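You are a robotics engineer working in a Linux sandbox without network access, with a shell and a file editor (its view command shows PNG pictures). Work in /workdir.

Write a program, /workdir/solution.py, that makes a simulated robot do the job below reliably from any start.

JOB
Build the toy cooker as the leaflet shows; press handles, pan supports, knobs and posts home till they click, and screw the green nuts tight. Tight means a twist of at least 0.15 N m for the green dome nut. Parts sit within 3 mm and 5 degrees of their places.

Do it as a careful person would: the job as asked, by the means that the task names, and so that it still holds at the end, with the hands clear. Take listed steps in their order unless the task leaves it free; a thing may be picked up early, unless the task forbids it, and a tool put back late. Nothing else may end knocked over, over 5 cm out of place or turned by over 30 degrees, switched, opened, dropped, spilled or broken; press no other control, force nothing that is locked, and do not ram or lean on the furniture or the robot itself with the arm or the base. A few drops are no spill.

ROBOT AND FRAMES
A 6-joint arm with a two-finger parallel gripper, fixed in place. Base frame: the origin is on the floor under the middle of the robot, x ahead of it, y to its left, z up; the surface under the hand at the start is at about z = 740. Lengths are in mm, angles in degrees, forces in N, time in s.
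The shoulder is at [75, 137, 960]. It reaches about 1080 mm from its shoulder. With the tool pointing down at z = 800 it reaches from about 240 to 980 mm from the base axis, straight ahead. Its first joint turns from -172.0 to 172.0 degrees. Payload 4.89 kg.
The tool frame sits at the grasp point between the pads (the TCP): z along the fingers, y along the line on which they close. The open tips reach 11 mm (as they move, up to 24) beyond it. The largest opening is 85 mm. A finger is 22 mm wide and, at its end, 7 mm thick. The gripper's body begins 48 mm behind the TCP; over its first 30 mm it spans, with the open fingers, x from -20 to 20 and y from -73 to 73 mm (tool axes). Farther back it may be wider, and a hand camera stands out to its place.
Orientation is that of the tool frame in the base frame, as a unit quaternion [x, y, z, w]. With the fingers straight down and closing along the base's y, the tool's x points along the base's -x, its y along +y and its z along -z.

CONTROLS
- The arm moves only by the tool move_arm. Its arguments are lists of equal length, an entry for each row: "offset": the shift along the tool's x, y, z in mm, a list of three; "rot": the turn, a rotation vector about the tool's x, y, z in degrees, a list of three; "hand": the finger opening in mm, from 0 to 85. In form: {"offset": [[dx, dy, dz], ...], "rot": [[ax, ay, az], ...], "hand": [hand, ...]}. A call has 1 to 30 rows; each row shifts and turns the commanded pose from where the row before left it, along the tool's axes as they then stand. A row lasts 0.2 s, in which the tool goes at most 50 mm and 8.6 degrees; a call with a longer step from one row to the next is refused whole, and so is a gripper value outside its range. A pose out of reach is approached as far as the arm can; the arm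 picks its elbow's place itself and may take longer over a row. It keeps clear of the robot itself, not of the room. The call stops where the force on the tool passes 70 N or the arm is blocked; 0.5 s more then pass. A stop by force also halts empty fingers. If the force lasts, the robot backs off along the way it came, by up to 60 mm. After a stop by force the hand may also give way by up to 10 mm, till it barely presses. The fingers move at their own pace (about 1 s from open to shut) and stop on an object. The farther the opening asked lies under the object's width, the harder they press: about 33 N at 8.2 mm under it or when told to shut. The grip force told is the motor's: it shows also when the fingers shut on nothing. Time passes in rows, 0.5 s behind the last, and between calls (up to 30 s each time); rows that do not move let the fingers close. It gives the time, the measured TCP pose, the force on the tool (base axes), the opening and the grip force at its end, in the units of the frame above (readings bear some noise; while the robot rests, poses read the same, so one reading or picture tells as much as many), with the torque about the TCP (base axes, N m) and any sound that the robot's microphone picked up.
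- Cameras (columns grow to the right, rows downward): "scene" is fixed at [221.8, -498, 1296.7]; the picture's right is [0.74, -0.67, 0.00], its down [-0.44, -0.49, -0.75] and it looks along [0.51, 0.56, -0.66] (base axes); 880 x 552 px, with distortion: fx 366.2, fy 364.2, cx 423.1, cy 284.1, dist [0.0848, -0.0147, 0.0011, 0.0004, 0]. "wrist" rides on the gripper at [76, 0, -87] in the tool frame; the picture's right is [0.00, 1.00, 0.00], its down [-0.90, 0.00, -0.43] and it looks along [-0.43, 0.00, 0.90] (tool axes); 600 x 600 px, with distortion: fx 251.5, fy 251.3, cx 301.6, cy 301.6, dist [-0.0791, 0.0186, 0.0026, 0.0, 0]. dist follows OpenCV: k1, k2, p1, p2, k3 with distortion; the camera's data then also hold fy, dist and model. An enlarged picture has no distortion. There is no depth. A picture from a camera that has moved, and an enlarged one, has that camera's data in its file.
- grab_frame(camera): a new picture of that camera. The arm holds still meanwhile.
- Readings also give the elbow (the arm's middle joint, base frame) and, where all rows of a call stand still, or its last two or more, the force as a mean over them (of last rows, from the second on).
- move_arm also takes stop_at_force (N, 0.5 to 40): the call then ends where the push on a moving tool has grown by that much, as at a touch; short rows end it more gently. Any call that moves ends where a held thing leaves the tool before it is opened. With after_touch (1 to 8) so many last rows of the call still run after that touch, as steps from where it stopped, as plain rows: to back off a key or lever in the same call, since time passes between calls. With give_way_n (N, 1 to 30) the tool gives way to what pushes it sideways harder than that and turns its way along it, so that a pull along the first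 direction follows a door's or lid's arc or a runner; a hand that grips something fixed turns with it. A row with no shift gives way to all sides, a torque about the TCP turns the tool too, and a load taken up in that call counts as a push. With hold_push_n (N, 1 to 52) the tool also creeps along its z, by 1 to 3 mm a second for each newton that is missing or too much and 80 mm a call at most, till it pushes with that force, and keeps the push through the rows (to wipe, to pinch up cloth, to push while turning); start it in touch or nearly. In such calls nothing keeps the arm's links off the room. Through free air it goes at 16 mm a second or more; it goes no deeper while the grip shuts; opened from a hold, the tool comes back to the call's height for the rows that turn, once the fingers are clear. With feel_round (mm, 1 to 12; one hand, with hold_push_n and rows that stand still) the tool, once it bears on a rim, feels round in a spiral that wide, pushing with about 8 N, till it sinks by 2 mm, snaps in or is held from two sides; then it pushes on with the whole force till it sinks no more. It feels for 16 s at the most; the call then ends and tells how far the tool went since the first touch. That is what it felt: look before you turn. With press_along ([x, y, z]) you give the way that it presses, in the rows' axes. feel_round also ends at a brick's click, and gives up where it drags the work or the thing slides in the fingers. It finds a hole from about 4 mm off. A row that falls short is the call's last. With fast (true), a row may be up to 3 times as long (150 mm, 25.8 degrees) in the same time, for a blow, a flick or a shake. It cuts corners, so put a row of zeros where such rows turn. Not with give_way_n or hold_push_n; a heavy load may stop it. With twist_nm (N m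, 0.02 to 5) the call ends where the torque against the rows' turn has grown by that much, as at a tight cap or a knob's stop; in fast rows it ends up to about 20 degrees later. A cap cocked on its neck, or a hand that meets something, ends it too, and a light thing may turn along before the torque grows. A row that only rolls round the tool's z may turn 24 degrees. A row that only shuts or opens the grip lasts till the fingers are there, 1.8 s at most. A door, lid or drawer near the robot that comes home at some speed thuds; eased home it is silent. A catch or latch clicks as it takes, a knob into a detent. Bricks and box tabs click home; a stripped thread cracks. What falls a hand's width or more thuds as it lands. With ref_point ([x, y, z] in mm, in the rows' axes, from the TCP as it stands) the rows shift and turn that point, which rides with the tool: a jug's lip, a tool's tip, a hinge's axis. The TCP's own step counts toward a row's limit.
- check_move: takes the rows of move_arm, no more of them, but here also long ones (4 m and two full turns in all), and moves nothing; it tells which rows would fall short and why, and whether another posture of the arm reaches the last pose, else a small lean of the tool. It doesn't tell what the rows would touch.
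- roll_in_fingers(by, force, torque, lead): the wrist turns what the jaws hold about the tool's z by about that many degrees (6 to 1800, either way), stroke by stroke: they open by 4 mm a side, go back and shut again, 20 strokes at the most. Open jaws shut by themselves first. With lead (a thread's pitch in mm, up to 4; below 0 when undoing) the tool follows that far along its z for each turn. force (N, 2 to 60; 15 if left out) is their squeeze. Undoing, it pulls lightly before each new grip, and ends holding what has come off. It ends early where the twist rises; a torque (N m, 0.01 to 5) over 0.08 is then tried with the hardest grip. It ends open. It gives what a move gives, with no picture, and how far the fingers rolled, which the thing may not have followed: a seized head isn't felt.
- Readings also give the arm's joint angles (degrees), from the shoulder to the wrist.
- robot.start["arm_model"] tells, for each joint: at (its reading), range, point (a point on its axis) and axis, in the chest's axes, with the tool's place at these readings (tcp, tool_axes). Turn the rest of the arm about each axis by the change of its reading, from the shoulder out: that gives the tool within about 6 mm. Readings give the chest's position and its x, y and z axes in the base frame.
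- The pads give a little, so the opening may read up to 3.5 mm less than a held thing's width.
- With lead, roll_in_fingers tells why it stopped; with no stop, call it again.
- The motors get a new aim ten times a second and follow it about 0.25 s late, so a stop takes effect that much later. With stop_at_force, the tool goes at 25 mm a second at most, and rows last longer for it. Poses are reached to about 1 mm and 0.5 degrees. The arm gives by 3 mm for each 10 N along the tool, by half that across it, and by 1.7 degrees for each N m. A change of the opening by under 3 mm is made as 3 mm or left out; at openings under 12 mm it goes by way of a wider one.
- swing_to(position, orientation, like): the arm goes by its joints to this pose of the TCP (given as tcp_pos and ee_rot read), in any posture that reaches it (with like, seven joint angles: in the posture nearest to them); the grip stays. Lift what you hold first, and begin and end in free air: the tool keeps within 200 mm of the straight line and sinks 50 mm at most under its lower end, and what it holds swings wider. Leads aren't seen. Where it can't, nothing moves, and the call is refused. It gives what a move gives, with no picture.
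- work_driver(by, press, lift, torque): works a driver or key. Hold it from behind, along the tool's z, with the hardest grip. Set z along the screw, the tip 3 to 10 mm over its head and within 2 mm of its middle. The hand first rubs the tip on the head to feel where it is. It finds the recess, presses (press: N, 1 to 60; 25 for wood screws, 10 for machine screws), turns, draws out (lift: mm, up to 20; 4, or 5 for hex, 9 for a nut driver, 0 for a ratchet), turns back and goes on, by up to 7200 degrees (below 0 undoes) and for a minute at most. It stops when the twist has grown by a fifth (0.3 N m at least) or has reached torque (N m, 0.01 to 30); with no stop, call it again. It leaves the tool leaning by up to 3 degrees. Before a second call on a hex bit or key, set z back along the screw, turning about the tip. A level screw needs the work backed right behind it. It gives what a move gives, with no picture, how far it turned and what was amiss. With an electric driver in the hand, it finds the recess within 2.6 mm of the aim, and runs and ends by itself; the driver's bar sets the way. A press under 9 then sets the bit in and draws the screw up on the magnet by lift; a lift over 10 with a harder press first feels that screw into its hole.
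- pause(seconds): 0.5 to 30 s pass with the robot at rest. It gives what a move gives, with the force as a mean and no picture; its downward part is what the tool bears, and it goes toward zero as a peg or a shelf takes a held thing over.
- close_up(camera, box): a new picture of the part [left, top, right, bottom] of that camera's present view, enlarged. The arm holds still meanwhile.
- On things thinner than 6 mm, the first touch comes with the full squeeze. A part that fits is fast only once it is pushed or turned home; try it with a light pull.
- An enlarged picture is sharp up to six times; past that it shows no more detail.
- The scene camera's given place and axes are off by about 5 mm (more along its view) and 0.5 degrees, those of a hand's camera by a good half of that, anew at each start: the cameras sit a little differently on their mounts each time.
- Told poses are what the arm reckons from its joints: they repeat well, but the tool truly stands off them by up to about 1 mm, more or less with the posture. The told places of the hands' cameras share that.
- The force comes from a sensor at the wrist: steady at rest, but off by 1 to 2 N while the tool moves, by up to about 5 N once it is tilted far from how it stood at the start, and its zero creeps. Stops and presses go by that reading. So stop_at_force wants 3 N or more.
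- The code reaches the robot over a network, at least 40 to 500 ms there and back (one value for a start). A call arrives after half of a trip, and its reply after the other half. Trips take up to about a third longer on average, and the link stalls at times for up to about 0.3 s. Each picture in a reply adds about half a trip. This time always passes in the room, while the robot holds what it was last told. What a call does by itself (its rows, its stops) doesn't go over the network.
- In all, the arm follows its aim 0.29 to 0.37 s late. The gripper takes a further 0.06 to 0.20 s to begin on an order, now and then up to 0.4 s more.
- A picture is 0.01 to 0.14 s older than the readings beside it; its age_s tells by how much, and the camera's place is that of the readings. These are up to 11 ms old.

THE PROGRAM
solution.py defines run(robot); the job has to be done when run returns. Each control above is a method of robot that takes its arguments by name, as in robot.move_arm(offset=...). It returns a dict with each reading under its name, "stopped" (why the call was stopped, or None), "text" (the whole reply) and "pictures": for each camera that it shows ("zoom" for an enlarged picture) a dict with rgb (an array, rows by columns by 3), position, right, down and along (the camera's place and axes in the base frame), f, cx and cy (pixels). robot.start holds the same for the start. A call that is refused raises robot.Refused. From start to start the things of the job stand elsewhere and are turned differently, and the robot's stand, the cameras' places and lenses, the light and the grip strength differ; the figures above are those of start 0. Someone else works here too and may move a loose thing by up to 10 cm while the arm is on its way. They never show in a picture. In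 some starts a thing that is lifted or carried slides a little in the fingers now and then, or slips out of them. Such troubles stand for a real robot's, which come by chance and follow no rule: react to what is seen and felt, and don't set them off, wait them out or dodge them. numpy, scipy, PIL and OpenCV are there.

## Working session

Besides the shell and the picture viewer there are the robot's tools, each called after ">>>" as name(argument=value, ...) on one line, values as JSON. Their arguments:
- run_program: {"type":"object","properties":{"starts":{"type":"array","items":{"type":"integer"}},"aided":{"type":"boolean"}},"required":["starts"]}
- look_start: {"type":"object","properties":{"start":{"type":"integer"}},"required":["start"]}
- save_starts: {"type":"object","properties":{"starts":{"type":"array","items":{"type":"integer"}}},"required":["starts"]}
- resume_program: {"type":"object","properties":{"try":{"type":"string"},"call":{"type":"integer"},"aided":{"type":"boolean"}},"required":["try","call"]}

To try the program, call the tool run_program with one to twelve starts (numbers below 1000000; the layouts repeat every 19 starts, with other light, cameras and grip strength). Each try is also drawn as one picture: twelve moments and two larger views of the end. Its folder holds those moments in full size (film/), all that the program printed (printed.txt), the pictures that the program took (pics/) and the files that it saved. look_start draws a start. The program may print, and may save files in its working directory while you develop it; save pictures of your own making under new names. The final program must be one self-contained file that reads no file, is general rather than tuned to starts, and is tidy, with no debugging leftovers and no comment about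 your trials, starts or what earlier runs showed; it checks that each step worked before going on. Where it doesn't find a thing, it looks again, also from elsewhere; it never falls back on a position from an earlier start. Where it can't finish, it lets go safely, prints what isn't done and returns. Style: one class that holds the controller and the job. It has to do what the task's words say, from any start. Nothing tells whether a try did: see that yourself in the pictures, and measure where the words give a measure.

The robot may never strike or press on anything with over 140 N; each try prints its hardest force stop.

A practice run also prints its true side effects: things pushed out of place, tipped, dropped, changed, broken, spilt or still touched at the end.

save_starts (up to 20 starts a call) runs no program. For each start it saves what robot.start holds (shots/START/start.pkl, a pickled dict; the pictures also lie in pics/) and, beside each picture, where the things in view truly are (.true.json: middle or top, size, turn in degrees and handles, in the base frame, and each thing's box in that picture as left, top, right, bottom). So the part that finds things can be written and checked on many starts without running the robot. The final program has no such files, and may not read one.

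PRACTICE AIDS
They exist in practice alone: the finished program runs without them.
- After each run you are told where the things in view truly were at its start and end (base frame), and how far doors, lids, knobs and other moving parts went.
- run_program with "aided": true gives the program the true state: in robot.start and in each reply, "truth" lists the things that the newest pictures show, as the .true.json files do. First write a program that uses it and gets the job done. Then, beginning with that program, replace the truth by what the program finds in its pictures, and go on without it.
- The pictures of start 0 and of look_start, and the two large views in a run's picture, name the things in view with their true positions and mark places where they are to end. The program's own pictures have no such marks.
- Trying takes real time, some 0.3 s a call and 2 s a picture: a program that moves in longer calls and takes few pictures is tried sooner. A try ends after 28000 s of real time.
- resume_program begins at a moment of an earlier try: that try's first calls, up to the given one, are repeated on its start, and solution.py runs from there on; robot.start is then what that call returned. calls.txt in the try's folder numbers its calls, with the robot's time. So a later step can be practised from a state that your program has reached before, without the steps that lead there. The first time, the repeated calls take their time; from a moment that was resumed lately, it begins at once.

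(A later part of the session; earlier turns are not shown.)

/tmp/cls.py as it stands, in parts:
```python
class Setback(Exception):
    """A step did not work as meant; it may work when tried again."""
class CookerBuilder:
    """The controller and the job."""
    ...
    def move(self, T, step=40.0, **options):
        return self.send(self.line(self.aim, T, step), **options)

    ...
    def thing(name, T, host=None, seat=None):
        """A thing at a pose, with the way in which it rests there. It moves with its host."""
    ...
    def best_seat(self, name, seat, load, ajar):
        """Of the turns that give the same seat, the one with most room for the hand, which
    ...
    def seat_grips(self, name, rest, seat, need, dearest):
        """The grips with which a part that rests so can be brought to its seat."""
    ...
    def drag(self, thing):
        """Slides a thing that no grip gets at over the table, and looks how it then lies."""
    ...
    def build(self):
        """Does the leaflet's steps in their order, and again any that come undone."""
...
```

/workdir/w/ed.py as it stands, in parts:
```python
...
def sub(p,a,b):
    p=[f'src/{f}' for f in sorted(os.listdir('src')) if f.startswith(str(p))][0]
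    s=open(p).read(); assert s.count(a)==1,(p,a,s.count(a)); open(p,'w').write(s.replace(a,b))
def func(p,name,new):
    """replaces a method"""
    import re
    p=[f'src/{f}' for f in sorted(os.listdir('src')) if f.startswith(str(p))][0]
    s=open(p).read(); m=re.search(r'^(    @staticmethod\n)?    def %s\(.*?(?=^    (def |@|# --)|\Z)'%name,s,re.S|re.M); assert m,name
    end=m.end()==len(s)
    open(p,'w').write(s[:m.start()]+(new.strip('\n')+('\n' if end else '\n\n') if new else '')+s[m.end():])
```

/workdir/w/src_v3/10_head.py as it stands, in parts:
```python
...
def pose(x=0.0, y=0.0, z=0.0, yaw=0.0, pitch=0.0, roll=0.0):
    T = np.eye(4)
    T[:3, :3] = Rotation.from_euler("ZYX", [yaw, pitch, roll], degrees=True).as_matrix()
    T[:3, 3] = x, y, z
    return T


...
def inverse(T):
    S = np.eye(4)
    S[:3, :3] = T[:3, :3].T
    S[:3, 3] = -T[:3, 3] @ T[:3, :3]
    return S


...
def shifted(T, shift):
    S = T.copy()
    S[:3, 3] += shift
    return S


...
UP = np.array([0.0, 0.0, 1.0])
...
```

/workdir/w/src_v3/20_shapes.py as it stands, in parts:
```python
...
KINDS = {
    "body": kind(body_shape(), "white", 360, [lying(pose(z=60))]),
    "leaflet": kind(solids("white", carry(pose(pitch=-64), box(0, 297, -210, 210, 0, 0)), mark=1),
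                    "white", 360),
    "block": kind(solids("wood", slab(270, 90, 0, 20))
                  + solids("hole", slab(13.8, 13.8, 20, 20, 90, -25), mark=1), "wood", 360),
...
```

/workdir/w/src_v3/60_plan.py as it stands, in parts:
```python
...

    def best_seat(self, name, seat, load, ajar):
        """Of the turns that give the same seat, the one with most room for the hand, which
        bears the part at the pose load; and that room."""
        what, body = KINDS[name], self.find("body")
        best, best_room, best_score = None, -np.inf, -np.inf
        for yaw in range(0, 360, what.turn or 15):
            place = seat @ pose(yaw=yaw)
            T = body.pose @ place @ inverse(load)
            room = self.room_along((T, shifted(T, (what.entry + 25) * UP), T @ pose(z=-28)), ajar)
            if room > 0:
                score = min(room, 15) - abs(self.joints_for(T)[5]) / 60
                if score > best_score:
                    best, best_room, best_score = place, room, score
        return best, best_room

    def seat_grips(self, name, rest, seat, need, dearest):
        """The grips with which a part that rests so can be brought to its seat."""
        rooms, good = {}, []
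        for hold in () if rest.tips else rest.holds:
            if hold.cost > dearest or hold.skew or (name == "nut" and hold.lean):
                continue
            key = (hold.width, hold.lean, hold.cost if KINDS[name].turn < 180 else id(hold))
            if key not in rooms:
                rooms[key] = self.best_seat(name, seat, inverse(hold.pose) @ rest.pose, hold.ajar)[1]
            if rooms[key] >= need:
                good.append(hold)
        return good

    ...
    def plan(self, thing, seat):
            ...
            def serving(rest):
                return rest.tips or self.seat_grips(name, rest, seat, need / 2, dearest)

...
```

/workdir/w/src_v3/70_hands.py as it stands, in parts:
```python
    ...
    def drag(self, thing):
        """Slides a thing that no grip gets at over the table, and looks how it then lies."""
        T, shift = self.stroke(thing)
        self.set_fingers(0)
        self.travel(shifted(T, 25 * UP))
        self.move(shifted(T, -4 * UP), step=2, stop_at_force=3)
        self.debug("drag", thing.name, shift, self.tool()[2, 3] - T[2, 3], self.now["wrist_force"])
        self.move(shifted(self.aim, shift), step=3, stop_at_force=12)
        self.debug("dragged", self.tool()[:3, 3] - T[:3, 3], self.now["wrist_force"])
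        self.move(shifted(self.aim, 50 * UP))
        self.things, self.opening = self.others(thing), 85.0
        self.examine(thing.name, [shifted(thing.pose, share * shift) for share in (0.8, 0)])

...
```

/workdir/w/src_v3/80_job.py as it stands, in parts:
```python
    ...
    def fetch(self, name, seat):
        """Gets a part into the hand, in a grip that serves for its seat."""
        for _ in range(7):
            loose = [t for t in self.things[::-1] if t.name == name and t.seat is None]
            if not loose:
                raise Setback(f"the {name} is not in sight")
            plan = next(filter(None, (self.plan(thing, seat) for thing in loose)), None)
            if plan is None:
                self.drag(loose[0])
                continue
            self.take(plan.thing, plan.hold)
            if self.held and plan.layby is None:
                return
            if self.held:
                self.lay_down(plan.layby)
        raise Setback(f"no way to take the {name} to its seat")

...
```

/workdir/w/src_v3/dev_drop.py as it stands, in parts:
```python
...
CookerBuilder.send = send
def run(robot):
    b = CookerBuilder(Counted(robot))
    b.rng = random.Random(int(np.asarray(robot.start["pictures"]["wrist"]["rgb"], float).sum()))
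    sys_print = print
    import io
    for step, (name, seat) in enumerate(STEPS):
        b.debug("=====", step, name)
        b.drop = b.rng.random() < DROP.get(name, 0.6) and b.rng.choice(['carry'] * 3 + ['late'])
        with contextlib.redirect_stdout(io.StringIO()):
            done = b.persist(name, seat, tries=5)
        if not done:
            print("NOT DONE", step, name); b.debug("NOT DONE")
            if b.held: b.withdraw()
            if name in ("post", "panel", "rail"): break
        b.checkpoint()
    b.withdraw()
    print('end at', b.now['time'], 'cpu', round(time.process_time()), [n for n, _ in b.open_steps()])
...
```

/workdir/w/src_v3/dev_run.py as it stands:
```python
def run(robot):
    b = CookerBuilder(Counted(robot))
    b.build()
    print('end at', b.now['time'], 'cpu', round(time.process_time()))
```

```bash
cd /workdir && cat src/40_vision.py && sed -n '1,150p' src/50_survey.py
```

```text
    # --------------------------------------------------------------------------------- pictures

    @staticmethod
    def told_camera(picture):
        T = pose(*picture["position"])
        axes = np.array([picture["right"], picture["down"], picture["along"]]).T
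        T[:3, :3] = Rotation.from_matrix(axes).as_matrix()
        return T

    def view_of(self, picture):
        """A hand camera picture without distortion, with its colours against the table's."""
        rgb = np.asarray(picture["rgb"], np.float32)
        K = np.array([[picture["f"], 0, picture["cx"]],
                      [0, picture.get("fy", picture["f"]), picture["cy"]], [0, 0, 1]])
        if np.any(picture.get("dist", 0)):
            rgb = cv2.undistort(rgb, K, np.asarray(picture["dist"], float))
        rgb = cv2.GaussianBlur(rgb, (0, 0), 0.7)
        log = np.log(rgb + 12)
        tint = np.dstack([log[..., 0] - log[..., 1], log[..., 2] - log[..., 1], log.mean(2)])
        view = SimpleNamespace(rgb=rgb, tint=tint - self.table_colour, K=K, told=self.told_camera(picture),
                               opening=self.now["grip_width"], load=self.held, seams=False)
        self.mounts.append(inverse(self.tool()) @ view.told)
        first = self.mounts[0]
        self.mount = first @ twist(np.mean([untwist(inverse(first) @ M) for M in self.mounts], 0))
        return view

    def wide_view(self):
        return self.view_of(self.robot.grab_frame(camera="wrist")["pictures"]["wrist"])

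    def close_view(self, points, margin):
        """An enlarged picture that holds these points and so many mm round them."""
        lens = self.lens
        local = carry(inverse(self.tool() @ self.mount @ self.mount_error), points)
        local[:, 2] = np.maximum(local[:, 2], 20)
        ray = np.clip(local[:, :2] / local[:, 2:], -1.4, 1.4)
        r2 = (ray ** 2).sum(1, keepdims=True)
        uv = ray * (1 + lens["dist"][0] * r2 + lens["dist"][1] * r2 ** 2) * lens["f"]
        uv += lens["cx"], lens["cy"]
        pad, size = margin * lens["f"] / local[:, 2:], lens["rgb"].shape[0]
        low, high = np.clip((uv - pad).min(0), 0, size), np.clip((uv + pad).max(0), 0, size)
        side = int(np.clip((high - low).max(), size / 6, size))
        if side > 0.85 * size:
            return self.wide_view()
        left, top = np.clip((low + high - side) / 2, 0, size - side).astype(int).tolist()
        reply = self.robot.close_up(camera="wrist", box=[left, top, left + side, top + side])
        return self.view_of(reply["pictures"]["zoom"])

    def camera(self, view):
        return view.told @ self.mount_error

    def tool_in(self, view):
        return view.told @ inverse(self.mount)

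    def project(self, view, points):
        local = carry(inverse(self.camera(view)), points)
        return (local @ view.K.T)[..., :2] / np.maximum(local[..., 2:], 5)

    def silhouette(self, view, T, shape, shrink=1, seam=0):
        """The pixels that a shape fills, in a picture made smaller by a factor; or only those of a
        seam so many mm wide along its solids' outlines."""
        mask = np.zeros(np.array(view.rgb.shape[:2]) // shrink, np.uint8)
        to_camera = inverse(self.camera(view)) @ T
        for solid in shape:
            local = carry(to_camera, solid.corners)
            local = local[local[:, 2] > 5]
            if len(local) > 2:
                uv = (local @ view.K.T)[:, :2] / local[:, 2:] / shrink
                hull = cv2.convexHull(np.round(uv * 4).astype(np.int32))
                if seam:
                    cv2.polylines(mask, [hull], True, 1, int(seam * view.K[0, 0] / max(local[:, 2].mean(), 120)) + 1, shift=2)
                else:
                    cv2.fillConvexPoly(mask, hull, 1, shift=2)
        return mask

    def cover(self, view, bodies=(), load=True):
        """The pixels that the hand, its load and these (pose, shape) pairs may fill."""
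        tool = self.tool_in(view)
        bodies = [(tool, hand_shape(view.opening)[:6]), *bodies]
        if load and view.load:
            bodies.append((tool @ view.load.pose, KINDS[view.load.name].shape))
        mask = np.max([self.silhouette(view, T, shape) for T, shape in bodies], axis=0)
        grow = 2 * int(view.K[0, 0] / 250 + 1) + 1
        return (cv2.dilate(mask, np.ones((grow, grow), np.uint8)) > 0) | view.seams

    def mask_seams(self, view):
        """Keeps the edges of the body and of what it bears from being taken for a steel part's."""
        body = self.find("body")
        rims = solids("white", slab(300, 190, 0, 0), slab(82.8, 55.9, -18, -18, -85, -35))
        shapes = [(body.pose, rims)] + [(t.pose, KINDS[t.name].shape) for t in [body, *self.riders(body)]]
        view.seams = np.any([self.silhouette(view, T, shape, seam=4.5) for T, shape in shapes], axis=0)

    def maskers(self, paint, z, ignore=()):
        """The known solids that may hide something at the level z, or be taken for its paint."""
        alike = ("white", "steel") if paint in ("white", "steel") else (paint,)
        return [(t.pose, [s for s in bulk(t.name) if s.paint in alike or t.name == "panel"
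                          or carry(t.pose, s.corners)[:, 2].max() > z]) for t in self.others(*ignore)]

    def hidden(self, eye, points, ignore=()):
        """Which of the points the known things hide from an eye."""
        ray = eye - points
        starts = points + 2.5 * ray / np.linalg.norm(ray, axis=1, keepdims=True)
        hidden = np.zeros(len(points), bool)
        for thing in self.others(*ignore):
            heights = carry(inverse(thing.pose), np.r_[[eye], starts]) @ self.FACES.T
            faces = self.faces(thing.name) + 1
            faces = faces[~(heights.min(0) > faces).any(1)]
            rise = (heights[0] - heights[1:])[:, None] + 1e-9
            t = (faces - heights[1:, None]) / rise
            enter = np.where(rise < 0, t, 0).max(2, initial=0)
            hidden |= (enter < np.where(rise > 0, t, 1).min(2, initial=1)).any(1)
        return hidden

    @staticmethod
    def painted(view, paint):
        return PAINTS[paint][0](*np.moveaxis(view.tint, 2, 0))

    # -------------------------------------------------------------- finding things, to a few mm

    def plan_view(self, views, paint, z, corner, size, step, hidden=()):
        """A map of the level z from above: the share of the pictures that show a paint there."""
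        x, y = np.meshgrid(*[corner[i] + step * np.arange(int(size[i] / step)) for i in (0, 1)])
        grid = np.dstack([x, y, np.full(x.shape, z)])
        total, weights = np.zeros(x.shape), np.full(x.shape, 1e-6)
        for view in views:
            uv = self.project(view, grid).astype(np.float32)
            layers = np.dstack([self.painted(view, paint), ~self.cover(view, hidden)]).astype(np.float32)
            seen = cv2.remap(layers, uv, None, cv2.INTER_LINEAR)
            ray = grid - self.camera(view)[:3, 3]
            weight = seen[..., 1] * (ray[..., 2] ** 2 / (ray ** 2).sum(2)) ** 5
            total += weight * seen[..., 0]
            weights += weight
        return (total / weights).astype(np.float32)

    @staticmethod
    def template(name, T, step):
        """What a thing looks like on the map: plus where it is, minus round it."""
        shape = [s for s in KINDS[name].shape if not s.mark or s.mark * T[2, 2] > 0.5]
        if name == "leaflet":
            shape = solids("white", box(0, 40, -210, 210, 0, 0))
        band = 20 if name in ("body", "leaflet", "block") else 9
        flat = [carry(T, s.corners)[:, :2] / step for s in shape]
        half = (np.abs(np.concatenate(flat)).max(0) + band / step + 1).astype(int)
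        layers = np.zeros((3, 2 * half[1] + 1, 2 * half[0] + 1), np.uint8)
        for solid, corners in zip(shape, flat):
            layer = 0 if solid.paint == KINDS[name].paint else 1 if solid.paint in ("hole", "any") else 2
            hull = cv2.convexHull(np.round((corners + half) * 8).astype(np.int32))
            cv2.fillConvexPoly(layers[layer], hull, 1, shift=3)
        own, holes, other = layers > 0
        outside = ndimage.distance_transform_edt(~(own | other)) * step
        minus = holes | ((outside > band / 3) & (outside <= band))
        plus = own & ~holes
        if name == "leaflet":
            ahead = np.moveaxis(np.indices(own.shape)[::-1], 0, 2) - half
            minus &= ahead @ T[:2, 0] * step < 20
        return (plus / plus.sum() - minus / minus.sum()).astype(np.float32)

    def spot(self, views, name, rests, most, region=None, ignore=(), host=None):
        """The likeliest places of a kind of thing that lies in one of these ways, on the table or
        on a host: (score, pose) pairs."""
        what = KINDS[name]
        deck = KINDS[host.name].shape[0].corners if host else None
        level = carry(host.pose, deck)[:, 2].max() - self.table_z if host else 0.0
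        corner, size = region or self.table_region()
        step = 4.0 if what.span > 200 else 2.0
        top = carry(rests[0].pose, what.corners)[:, 2].max()
        z = self.table_z + level + {"body": 60, "leaflet": 0, "sink": 26}.get(name, 0.65 * top)
        paint = "busy" if what.paint == "steel" and host is self.find("body") else what.paint
        chart = self.plan_view(views, paint, z, corner, size, step,
                               self.maskers(paint, self.table_z + level + 4, ignore))
        rows, columns = np.indices(chart.shape)
        spots = np.dstack([corner[0] + columns * step, corner[1] + rows * step, 0 * rows])
        chart *= self.on_table(spots, -40 if name in ("body", "leaflet") else 8)
        if host:
            border = -8 if paint in ("busy", "wood") else 25
            chart *= np.all(abs(carry(inverse(host.pose), spots)[..., :2]) < deck.max(0)[:2] + border, axis=-1)
        options = []
        for rest in rests:
            turn = what.turn if abs(rest.pose[2, 2]) > 0.9 else 360
            yaws = np.arange(0, turn or 1, 3 if what.span > 200 else 7.5)
            if name == "leaflet":
                yaws = yaw_of(self.table.pose) + np.arange(-30, 31, 2)
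            options += [pose(yaw=yaw) @ rest.pose for yaw in yaws]
        best, choice = np.full(chart.shape, -1, np.float32), np.zeros(chart.shape, int)
        for i, T in enumerate(options):
            score = cv2.filter2D(chart, -1, self.template(name, T, step), borderType=cv2.BORDER_CONSTANT)
            choice[score > best] = i
            best = np.maximum(best, score)
        best = cv2.GaussianBlur(best, (0, 0), 1.0)
        found = []
        while len(found) < most and best.max() > 0.15:
            row, column = np.unravel_index(best.argmax(), best.shape)
            place = pose(*spots[row, column, :2], self.table_z + level)
            found.append((float(best[row, column]), place @ options[choice[row, column]]))
            cv2.circle(best, (int(column), int(row)), int(max(0.6 * what.span, 25) / step), -1, -1)
        return found

    # ------------------------------------------------- fitting outlines, to a fraction of a mm

    def outline(self, view, shape, T, cover, ignore):
        """Points on the visible outline of a shape: where they are on it, their pixels, the
        outward normals there and the numbers of their paints."""
        eye, to_camera = self.camera(view)[:3, 3], inverse(self.camera(view)) @ T
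        height = carry(inverse(T), eye)[2]
        shape = [s for s in shape if s.mark * (height - s.corners[:, 2].mean()) >= 0]
        pixels = [self.project(view, carry(T, s.corners)).astype(np.float32) for s in shape]
        hulls = [cv2.convexHull(p, returnPoints=False)[:, 0] for p in pixels]
        sides = []
        for p, hull in zip(pixels, hulls):
            edge = p[np.roll(hull, -1)] - p[hull]
            length = np.linalg.norm(edge, axis=1) + 1e-6
            sides.append((p[hull], length, edge[:, ::-1] * [1, -1] / length[:, None]))
        found = [np.zeros((0, 8))]
        for k, (solid, hull, (_, length, normals)) in enumerate(zip(shape, hulls, sides)):
            run = np.r_[0, np.cumsum(length)]
            at = np.linspace(0, run[-1], int(np.clip(run[-1] / 4, 8, 500)), endpoint=False) + 0.3
            i = np.clip(np.searchsorted(run, at) - 1, 0, len(hull) - 1)
            t = np.clip((at - run[i]) / length[i], 0, 1)[:, None]
            a, b = solid.corners[hull[i]], solid.corners[np.roll(hull, -1)[i]]
            depth = [np.maximum(carry(to_camera, c)[:, 2:], 5) for c in (a, b)]
            points = a + (b - a) * t * depth[0] / (t * depth[0] + (1 - t) * depth[1])
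            uv = self.project(view, carry(T, points))
            keep = np.all((uv > 5) & (uv < np.array(cover.shape[::-1]) - 6), axis=1)
            keep[keep] = ~cover[uv[keep, 1].astype(int), uv[keep, 0].astype(int)]
            for m, (start, _, out) in enumerate(sides):
                if m != k and not solid.mark and not shape[m].mark:
                    beyond = (uv @ out.T - (start * out).sum(1)).max(1)
                    keep &= beyond > (0.5 if m < k else -0.5)
            paint = np.full(len(uv), list(PAINTS).index(solid.paint))
            found.append(np.c_[points, uv, normals[i], paint][keep])
        found = np.concatenate(found)
        found = found[~self.hidden(eye, carry(T, found[:, :3]), ignore)]
        return found[:, :3], found[:, 3:5], found[:, 5:7], found[:, 7].astype(int)

    @staticmethod
    def edges(view, uv, normals, paints, reach):
        """How far along each normal the nearest fitting edge lies, and whether there is one.
        Where a thing is seen against its own colour, any sharp edge fits."""
        s, row = np.arange(-reach - 3, reach + 3.01, 0.5), np.arange(len(uv))
        xy = (uv[:, None] + normals[:, None] * s[None, :, None]).astype(np.float32)
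        rgb, tint = (cv2.remap(image, xy, None, cv2.INTER_LINEAR, borderMode=cv2.BORDER_REPLICATE)
                     for image in (view.rgb, view.tint))
        slope = np.linalg.norm(ndimage.gaussian_filter1d(rgb, 1.5, axis=1, order=1), axis=2)
        colour = np.einsum("psc,pkc->psk", tint, CHANGES[paints])
        drop = -9 * ndimage.gaussian_filter1d(colour, 3, axis=1, order=1).min(2)
        alike = np.array([bears(*tint[:, -1].T) for bears, _ in PAINTS.values()])[paints, row]
        drop = np.where(alike[:, None] & (slope > 1.2), np.maximum(drop, 0.3), drop)
        strength = slope * np.clip(drop, 0, 0.6)
        peaks = (strength >= np.roll(strength, 1, 1)) & (strength >= np.roll(strength, -1, 1))
        k = np.argmax(strength * peaks * np.exp(-(s / reach) ** 2) * (abs(s) <= reach), axis=1)
        k = np.clip(k, 1, len(s) - 2)
        a, b, c = strength[row, k - 1], strength[row, k], strength[row, k + 1]
        offset = s[k] + np.clip(0.25 * (a - c) / np.minimum(a - 2 * b + c, -1e-6), -0.5, 0.5)
        return offset, (abs(s[k]) <= reach) & (drop[row, k] > 0.15) & (slope[row, k] > 0.7)

    def fit(self, views, name, T, spread, reaches, ignore=(), axes=None):
        """Moves a thing till its outline lies on the pictures' edges. spread tells how far it may
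        be off along and about the axes (0: not at all), reaches how far to look for edges. Gives
        the pose, the share of the outline that was found (in the level direction where it is
        least), found less missed points as worth, and both together as merit."""
        frame = shifted(np.eye(4), carry(T, KINDS[name].middle)) if axes is None else axes
        free = np.flatnonzero(spread)
        stiffness = np.r_[np.asarray(spread, float)[free], 0.15] ** -2
        local, v = inverse(frame) @ T, np.zeros(6)
        covers = [self.cover(view, load=axes is None) for view in views]
        for reach in np.repeat(reaches, 2):
            T = frame @ twist(v) @ local
            nudged = [frame @ twist(v + 0.01 * np.eye(6)[i]) @ local for i in free]
            rows = [np.zeros((0, len(free) + 4))]
            for view, cover in zip(views, covers):
                points, uv, normals, paints = self.outline(view, KINDS[name].shape, T, cover, ignore)
                if len(points):
                    scale = view.K[0, 0] / np.median(carry(inverse(self.camera(view)) @ T, points)[:, 2])
                    pixels = np.clip(reach * scale, 2, 80)
                    offset, good = self.edges(view, uv, normals, paints, pixels)
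                    slopes = [((self.project(view, carry(S, points)) - uv) * normals).sum(1) / 0.01
                              for S in nudged]
                    rows.append(np.column_stack([good, offset, np.full(len(uv), pixels), *slopes,
                                                 np.full(len(uv), scale)]))
            data = np.concatenate(rows)
            good, offset, pixels, J = data[:, 0] > 0, data[:, 1], data[:, 2], data[:, 3:]
            if good.sum() < 12:
                return SimpleNamespace(pose=T, share=0.0, worth=-len(good), merit=-len(good), points=len(good))
            change = np.zeros(len(stiffness))
            for _ in range(6):
                weight = 0.05 * good / (1 + ((offset - J @ change) / np.maximum(pixels / 4, 0.7)) ** 2) ** 2
                change = np.linalg.solve((J.T * weight) @ J + np.diag(stiffness),
                                         (J.T * weight) @ offset - np.r_[v[free], 0] * stiffness)
            v[free] += change[:-1]
        found = good & (abs(offset - J @ change) < 0.7 * pixels)
        sway = J[:, :2] / J[:, -1:]
        shares = np.linalg.eigvals(np.linalg.solve(sway.T @ sway + 0.3 * np.eye(2), sway[found].T @ sway[found]))
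        share, worth = float(shares.real.min()), int(2 * found.sum() - len(found))
        return SimpleNamespace(pose=frame @ twist(v) @ local, share=share, worth=worth,
                               merit=worth + share * len(found), points=len(found))

    # ----------------------------------------------------------------- what is known of the room

    def find(self, name):
        return next((thing for thing in self.things if thing.name == name), None)

    @staticmethod
    def thing(name, T, host=None, seat=None):
        """A thing at a pose, with the way in which it rests there. It moves with its host."""
        what = KINDS[name]
        poses = T @ what.twins
        level = poses[:, 2, :3] @ np.array([rest.pose[2, :3] for rest in what.rests]).T
        twin, rest = np.unravel_index(level.round(6).argmax(), level.shape)
        return SimpleNamespace(name=name, pose=poses[twin], rest=what.rests[rest], host=host,
                               seat=seat, done=False, examined=False)

    @staticmethod
    def footing(thing):
        """The frame under a thing in which its grips are given."""
        return thing.pose @ inverse(thing.rest.pose)

    def riders(self, host):
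        return [thing for thing in self.things if thing.host is host]

    def shift(self, thing, T):
        """Notes a new pose for a thing, and with it for those that it bears."""
        for rider in self.riders(thing):
            rider.pose = T @ inverse(thing.pose) @ rider.pose
        thing.pose = T

    def missing(self, name):
        return KINDS[name].count - sum(thing.name == name for thing in self.things)

    def on_table(self, points, margin):
        return np.all(abs(carry(inverse(self.table.pose), points)[..., :2])
                      < self.table.half - margin, axis=-1)

    def table_region(self):
        corners = carry(self.table.pose, slab(*(2 * self.table.half + 60), 0, 0))[:, :2]
        return corners.min(0), np.ptp(corners, axis=0)

    # ----------------------------------------------------------------------------------- survey

    def tour(self):
        """Pictures of the whole table from two rows of places high over it, other ones each time."""
        shift = (0, 45, -45)[self.tours % 3]
        self.tours += 1
        self.opening, views = 85.0, []
        for x, y, lean in ((540, -400, 0), (540, -30, 0), (540, 340, 0),
                           (770, 330, 15), (770, -30, 10), (770, -400, 15)):
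            self.travel(pose(x - abs(shift), y + shift, self.table_z + 330, pitch=-lean) @ DOWN)
            views.append(self.wide_view())
        return views

    def learn_table(self, views):
        """Takes the table's colour, the commonest ahead of the robot, and its outline."""
        x, y = np.meshgrid(np.arange(520, 940, 8.0), np.arange(-560, 480, 8.0))
        grid = np.c_[x.ravel(), y.ravel(), np.full(x.size, self.table_z)]
        tints = []
        for view in views:
            uv = self.project(view, grid).astype(int)
            uv = uv[np.all((uv >= 0) & (uv < view.rgb.shape[0]), axis=1)]
            tints.append(view.tint[uv[:, 1], uv[:, 0]][~self.cover(view)[uv[:, 1], uv[:, 0]]])
        tints = np.concatenate(tints)
        colour = np.median(tints, axis=0)
        for radius in (0.2, 0.15, 0.1, 0.1, 0.07, 0.07):
            colour = np.median(tints[np.linalg.norm((tints - colour)[:, :2], axis=1) < radius], axis=0)
        self.table_colour = self.table_colour + colour.astype(np.float32)
        for view in views:
            view.tint = view.tint - colour.astype(np.float32)
        corner, step = np.array([150.0, -1000.0]), 6.0
        chart = self.plan_view(views, "table", self.table_z, corner, (1300, 2000), step)
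        labels, _ = ndimage.label(ndimage.binary_opening(chart > 0.5, iterations=2))
        sizes = np.bincount(labels.ravel(), minlength=2)
        sizes[0] = 0
        if sizes.max() < 2000:
            raise Setback("the table is not in sight")
        rows, columns = np.nonzero(sizes[labels] > 0.15 * sizes.max())
        spots = corner + step * np.c_[columns, rows]
        middle, size, angle = cv2.minAreaRect(spots.astype(np.float32))
        turns = round(angle / 90)
        self.table = SimpleNamespace(pose=pose(*middle, self.table_z, angle - 90 * turns),
                                     half=np.roll(size, turns) / 2)

    def settle(self, thing, views, T):
        """Fits a thing that is level, and taken to be near T, to the pictures. What it bears
        counts toward the fit's worth."""
        self.shift(thing, T)
        fit = self.fit(views, thing.name, T, [8, 8, 0, 0, 0, 8], (8, 4, 2), [thing])
        self.shift(thing, fit.pose)
        for rider in self.riders(thing):
            fit.worth += self.fit(views, rider.name, rider.pose, [1, 1, 0, 0, 0, 0], (2,), [rider]).worth
        return fit

    def locate(self, fixture, views, known=True):
        """Takes anew where the body, the leaflet or the rack stands. If the body has moved, the
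        parts that merely rest in it want another look."""
        name = fixture.name
        region = (fixture.pose[:2, 3] - 330, (660, 660)) if known else None
        spots = self.spot(views, name, [fixture.rest], 2, region=region,
                          ignore=[fixture, *self.riders(fixture)])
        starts = [fixture.pose] * known + [T @ pose(yaw=yaw) for score, T in spots if score > 0.8 * spots[0][0]
                                           for yaw in ((0,) if name == "leaflet" else (0, 180))]
        before = fixture.pose
        fits = [self.settle(fixture, views, T) for T in starts]
        self.debug("locate", name, [round(s, 2) for s, _ in spots], [(f.pose[:2, 3].round(1).tolist(), round(float(yaw_of(f.pose)), 1), round(f.share, 2), f.worth) for f in fits])
        best = max(fits, key=lambda fit: fit.worth, default=None)
        seen = best is not None and max([best.share] + [score for score, _ in spots]) > 0.3
        self.shift(fixture, best.pose if seen else before)
        for rider in self.riders(fixture):
            if rider.name in ("sink", "spout") and apart(before, fixture.pose)[0] > 3:
                rider.done = False
        return seen

    def chart_fixtures(self, views):
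        self.things = []
        for name in FIXTURES:
            fixture = self.thing(name, np.eye(4))
            self.things.append(fixture)
            if name == "block":
                self.things += [self.thing(part, place, fixture) for part, place in RACKED]
            if not self.locate(fixture, views, known=False):
                raise Setback(f"the {name} is not in sight")

    def chart_parts(self, views):
        """Adds the loose parts that lie on the table in their usual ways."""
        for name in LOOSE:
            rests = KINDS[name].rests[:2 if name == "spout" else 1]
            spots = self.spot(views, name, rests, KINDS[name].count + 2)
            found = []
            for score, T in spots:
                if score > max(0.4, 0.6 * spots[0][0]):
                    thing = self.thing(name, T)
                    found.append((score + self.settle(thing, views, thing.pose).share, thing))
            found.sort(key=lambda pair: -pair[0])
            self.debug(name, [round(s, 2) for s, _ in spots], [(t.pose[:2, 3].round().tolist(), round(yaw_of(t.pose)), round(m, 2)) for m, t in found])
            self.things += [thing for merit, thing in found[:KINDS[name].count] if merit > 0.75]

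    def circle_body(self):
        """Pictures of the body from all round."""
        body = self.find("body")
        heading = self.joints_for(self.raised(shifted(DOWN, body.pose[:3, 3]), body.pose[2, 3] + 150))[0]
        views = []
        for yaw, lean in zip(range(-150, 151, 60), (0, 22, -15, 22, -15, 0)):
            for share in (1, 0.5, 0):
                T = (pose(*body.pose[:3, 3], yaw=heading + yaw, pitch=180 + share * lean)
                     @ pose(x=-70, z=-150))
                if self.clearance(T, self.opening) > 30:
                    self.travel(T)
                    views.append(self.wide_view())
```

```bash
cd /workdir && cat w/ed.py; cat > w/_e.py <<'E'
exec(open('/workdir/w/ed.py').read())
sub(60,'''    def best_seat(self, name, seat, load, ajar):''','''    def best_seat(self, name, seat, load, ajar, ignore=()):''')
sub(60,'''T @ pose(z=-28)), ajar)''','''T @ pose(z=-28)), ajar, ignore)''')
func(60,'seat_grips','''    def seat_grips(self, thing, rest, seat, need, dearest):
        """The grips with which a part, when it rests so, can be brought to its seat."""
        rooms, good = {}, []
        for hold in () if rest.tips else rest.holds:
            if hold.cost > dearest or hold.skew or (thing.name == "nut" and hold.lean):
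                continue
            key = (hold.width, hold.lean, hold.cost if KINDS[thing.name].turn < 180 else id(hold))
            if key not in rooms:
                load = inverse(hold.pose) @ rest.pose
                rooms[key] = self.best_seat(thing.name, seat, load, hold.ajar, [thing])[1]
            if rooms[key] >= need:
                good.append(hold)
        return good
''')
sub(60,'self.seat_grips(name, rest, seat, need / 2, dearest)','self.seat_grips(thing, rest, seat, need / 2, dearest)')
sub(70,'''        self.move(shifted(T, -4 * UP), step=2, stop_at_force=3)
''','''        if self.move(shifted(T, -4 * UP), step=2, stop_at_force=3):
            self.move(shifted(self.aim, -2 * UP))
''')
sub(80,'''            if plan is None:
                self.drag(loose[0])
''','''            if plan is None:
                if not any(self.seat_grips(loose[0], rest, seat, 1.5, 25) for rest in KINDS[name].rests):
                    raise Setback(f"no room at the seat of the {name}")
                self.drag(loose[0])
''')
E
python3 w/_e.py; grep -n "seat_grips" src/*.py w/*.py | cut -c1-150
cat > w/final.py <<'E'
# builds the final single file from the sources
import glob,re,sys
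text=''.join(open(f).read() for f in sorted(glob.glob('/workdir/src/[1-8]0_*.py')))
lines=[l for l in text.split('\n') if not re.match(r'\s*self\.(debug|record|status|checkpoint)\(',l)]
text='\n'.join(lines).rstrip('\n')+'\n\n\ndef run(robot):\n    CookerBuilder(robot).build()\n'
text=re.sub(r'\n{4,}','\n\n\n',text)
out=sys.argv[1] if len(sys.argv)>1 else '/workdir/w/final_solution.py'
open(out,'w').write(text); compile(text,out,'exec')
print(out,len(text.split('\n')),'lines')
E
python3 w/final.py; awk '{l=length($0); if(l>100)a++; if(l>110)b++; if(l>120)c++} END{print a,b,c}' w/final_solution.py; python3 -m pyflakes w/final_solution.py; python3 -m pycodestyle --version; python3 -m black --version
python3 - <<'E'
import ast
t=ast.parse(open('/workdir/w/final_solution.py').read())
print([ (n.name) for n in ast.walk(t) if isinstance(n,ast.FunctionDef) and not ast.get_docstring(n)])
E
```

```text
import os; os.chdir('/workdir')
def sub(p,a,b):
    p=[f'src/{f}' for f in sorted(os.listdir('src')) if f.startswith(str(p))][0]
    s=open(p).read(); assert s.count(a)==1,(p,a,s.count(a)); open(p,'w').write(s.replace(a,b))
def func(p,name,new):
    """replaces a method"""
    import re
    p=[f'src/{f}' for f in sorted(os.listdir('src')) if f.startswith(str(p))][0]
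    s=open(p).read(); m=re.search(r'^(    @staticmethod\n)?    def %s\(.*?(?=^    (def |@|# --)|\Z)'%name,s,re.S|re.M); assert m,name
    end=m.end()==len(s)
    open(p,'w').write(s[:m.start()]+(new.strip('\n')+('\n' if end else '\n\n') if new else '')+s[m.end():])
src/60_plan.py:39:    def seat_grips(self, thing, rest, seat, need, dearest):
src/60_plan.py:106:                return rest.tips or self.seat_grips(thing, rest, seat, need / 2, dearest)
src/80_job.py:12:                if not any(self.seat_grips(loose[0], rest, seat, 1.5, 25) for rest in KINDS[name].rests):
w/_e.py:4:func(60,'seat_grips','''    def seat_grips(self, thing, rest, seat, need, dearest):
w/_e.py:18:sub(60,'self.seat_grips(name, rest, seat, need / 2, dearest)','self.seat_grips(thing, rest, seat, need / 2, dearest)')
w/_e.py:26:                if not any(self.seat_grips(loose[0], rest, seat, 1.5, 25) for rest in KINDS[name].rests):
w/t_dbg.py:13:    def serving(rest): return rest.tips or b.seat_grips(name,rest,seat,1.5,25)
/workdir/w/final_solution.py 1920 lines
82 23 4
['pose', 'untwist', 'inverse', 'carry', 'shifted', 'yaw_of', 'box', 'slab', 'lathe', 'rounded', 'tube', 'bore', 'through', 'spout_shape', 'body_shape', 'grips', 'bulk', 'run', '__init__', 'read_arm_model', 'hand_cloud', 'part_cloud', 'others', 'headroom', 'grips', 'line', 'move', 'lower', 'set_fingers', 'told_camera', 'wide_view', 'camera', 'tool_in', 'project', 'painted', 'find', 'riders', 'missing', 'on_table', 'table_region', 'chart_fixtures', 'room_along', 'room_to_take', 'give_up', 'load_view', 'height', 'open_steps', 'room', 'overlap', 'best', 'attempt', 'leeway', 'under', 'misfit', 'serving']
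python3.13: No module named pyflakes
python3.13: No module named pycodestyle
python3.13: No module named black
```

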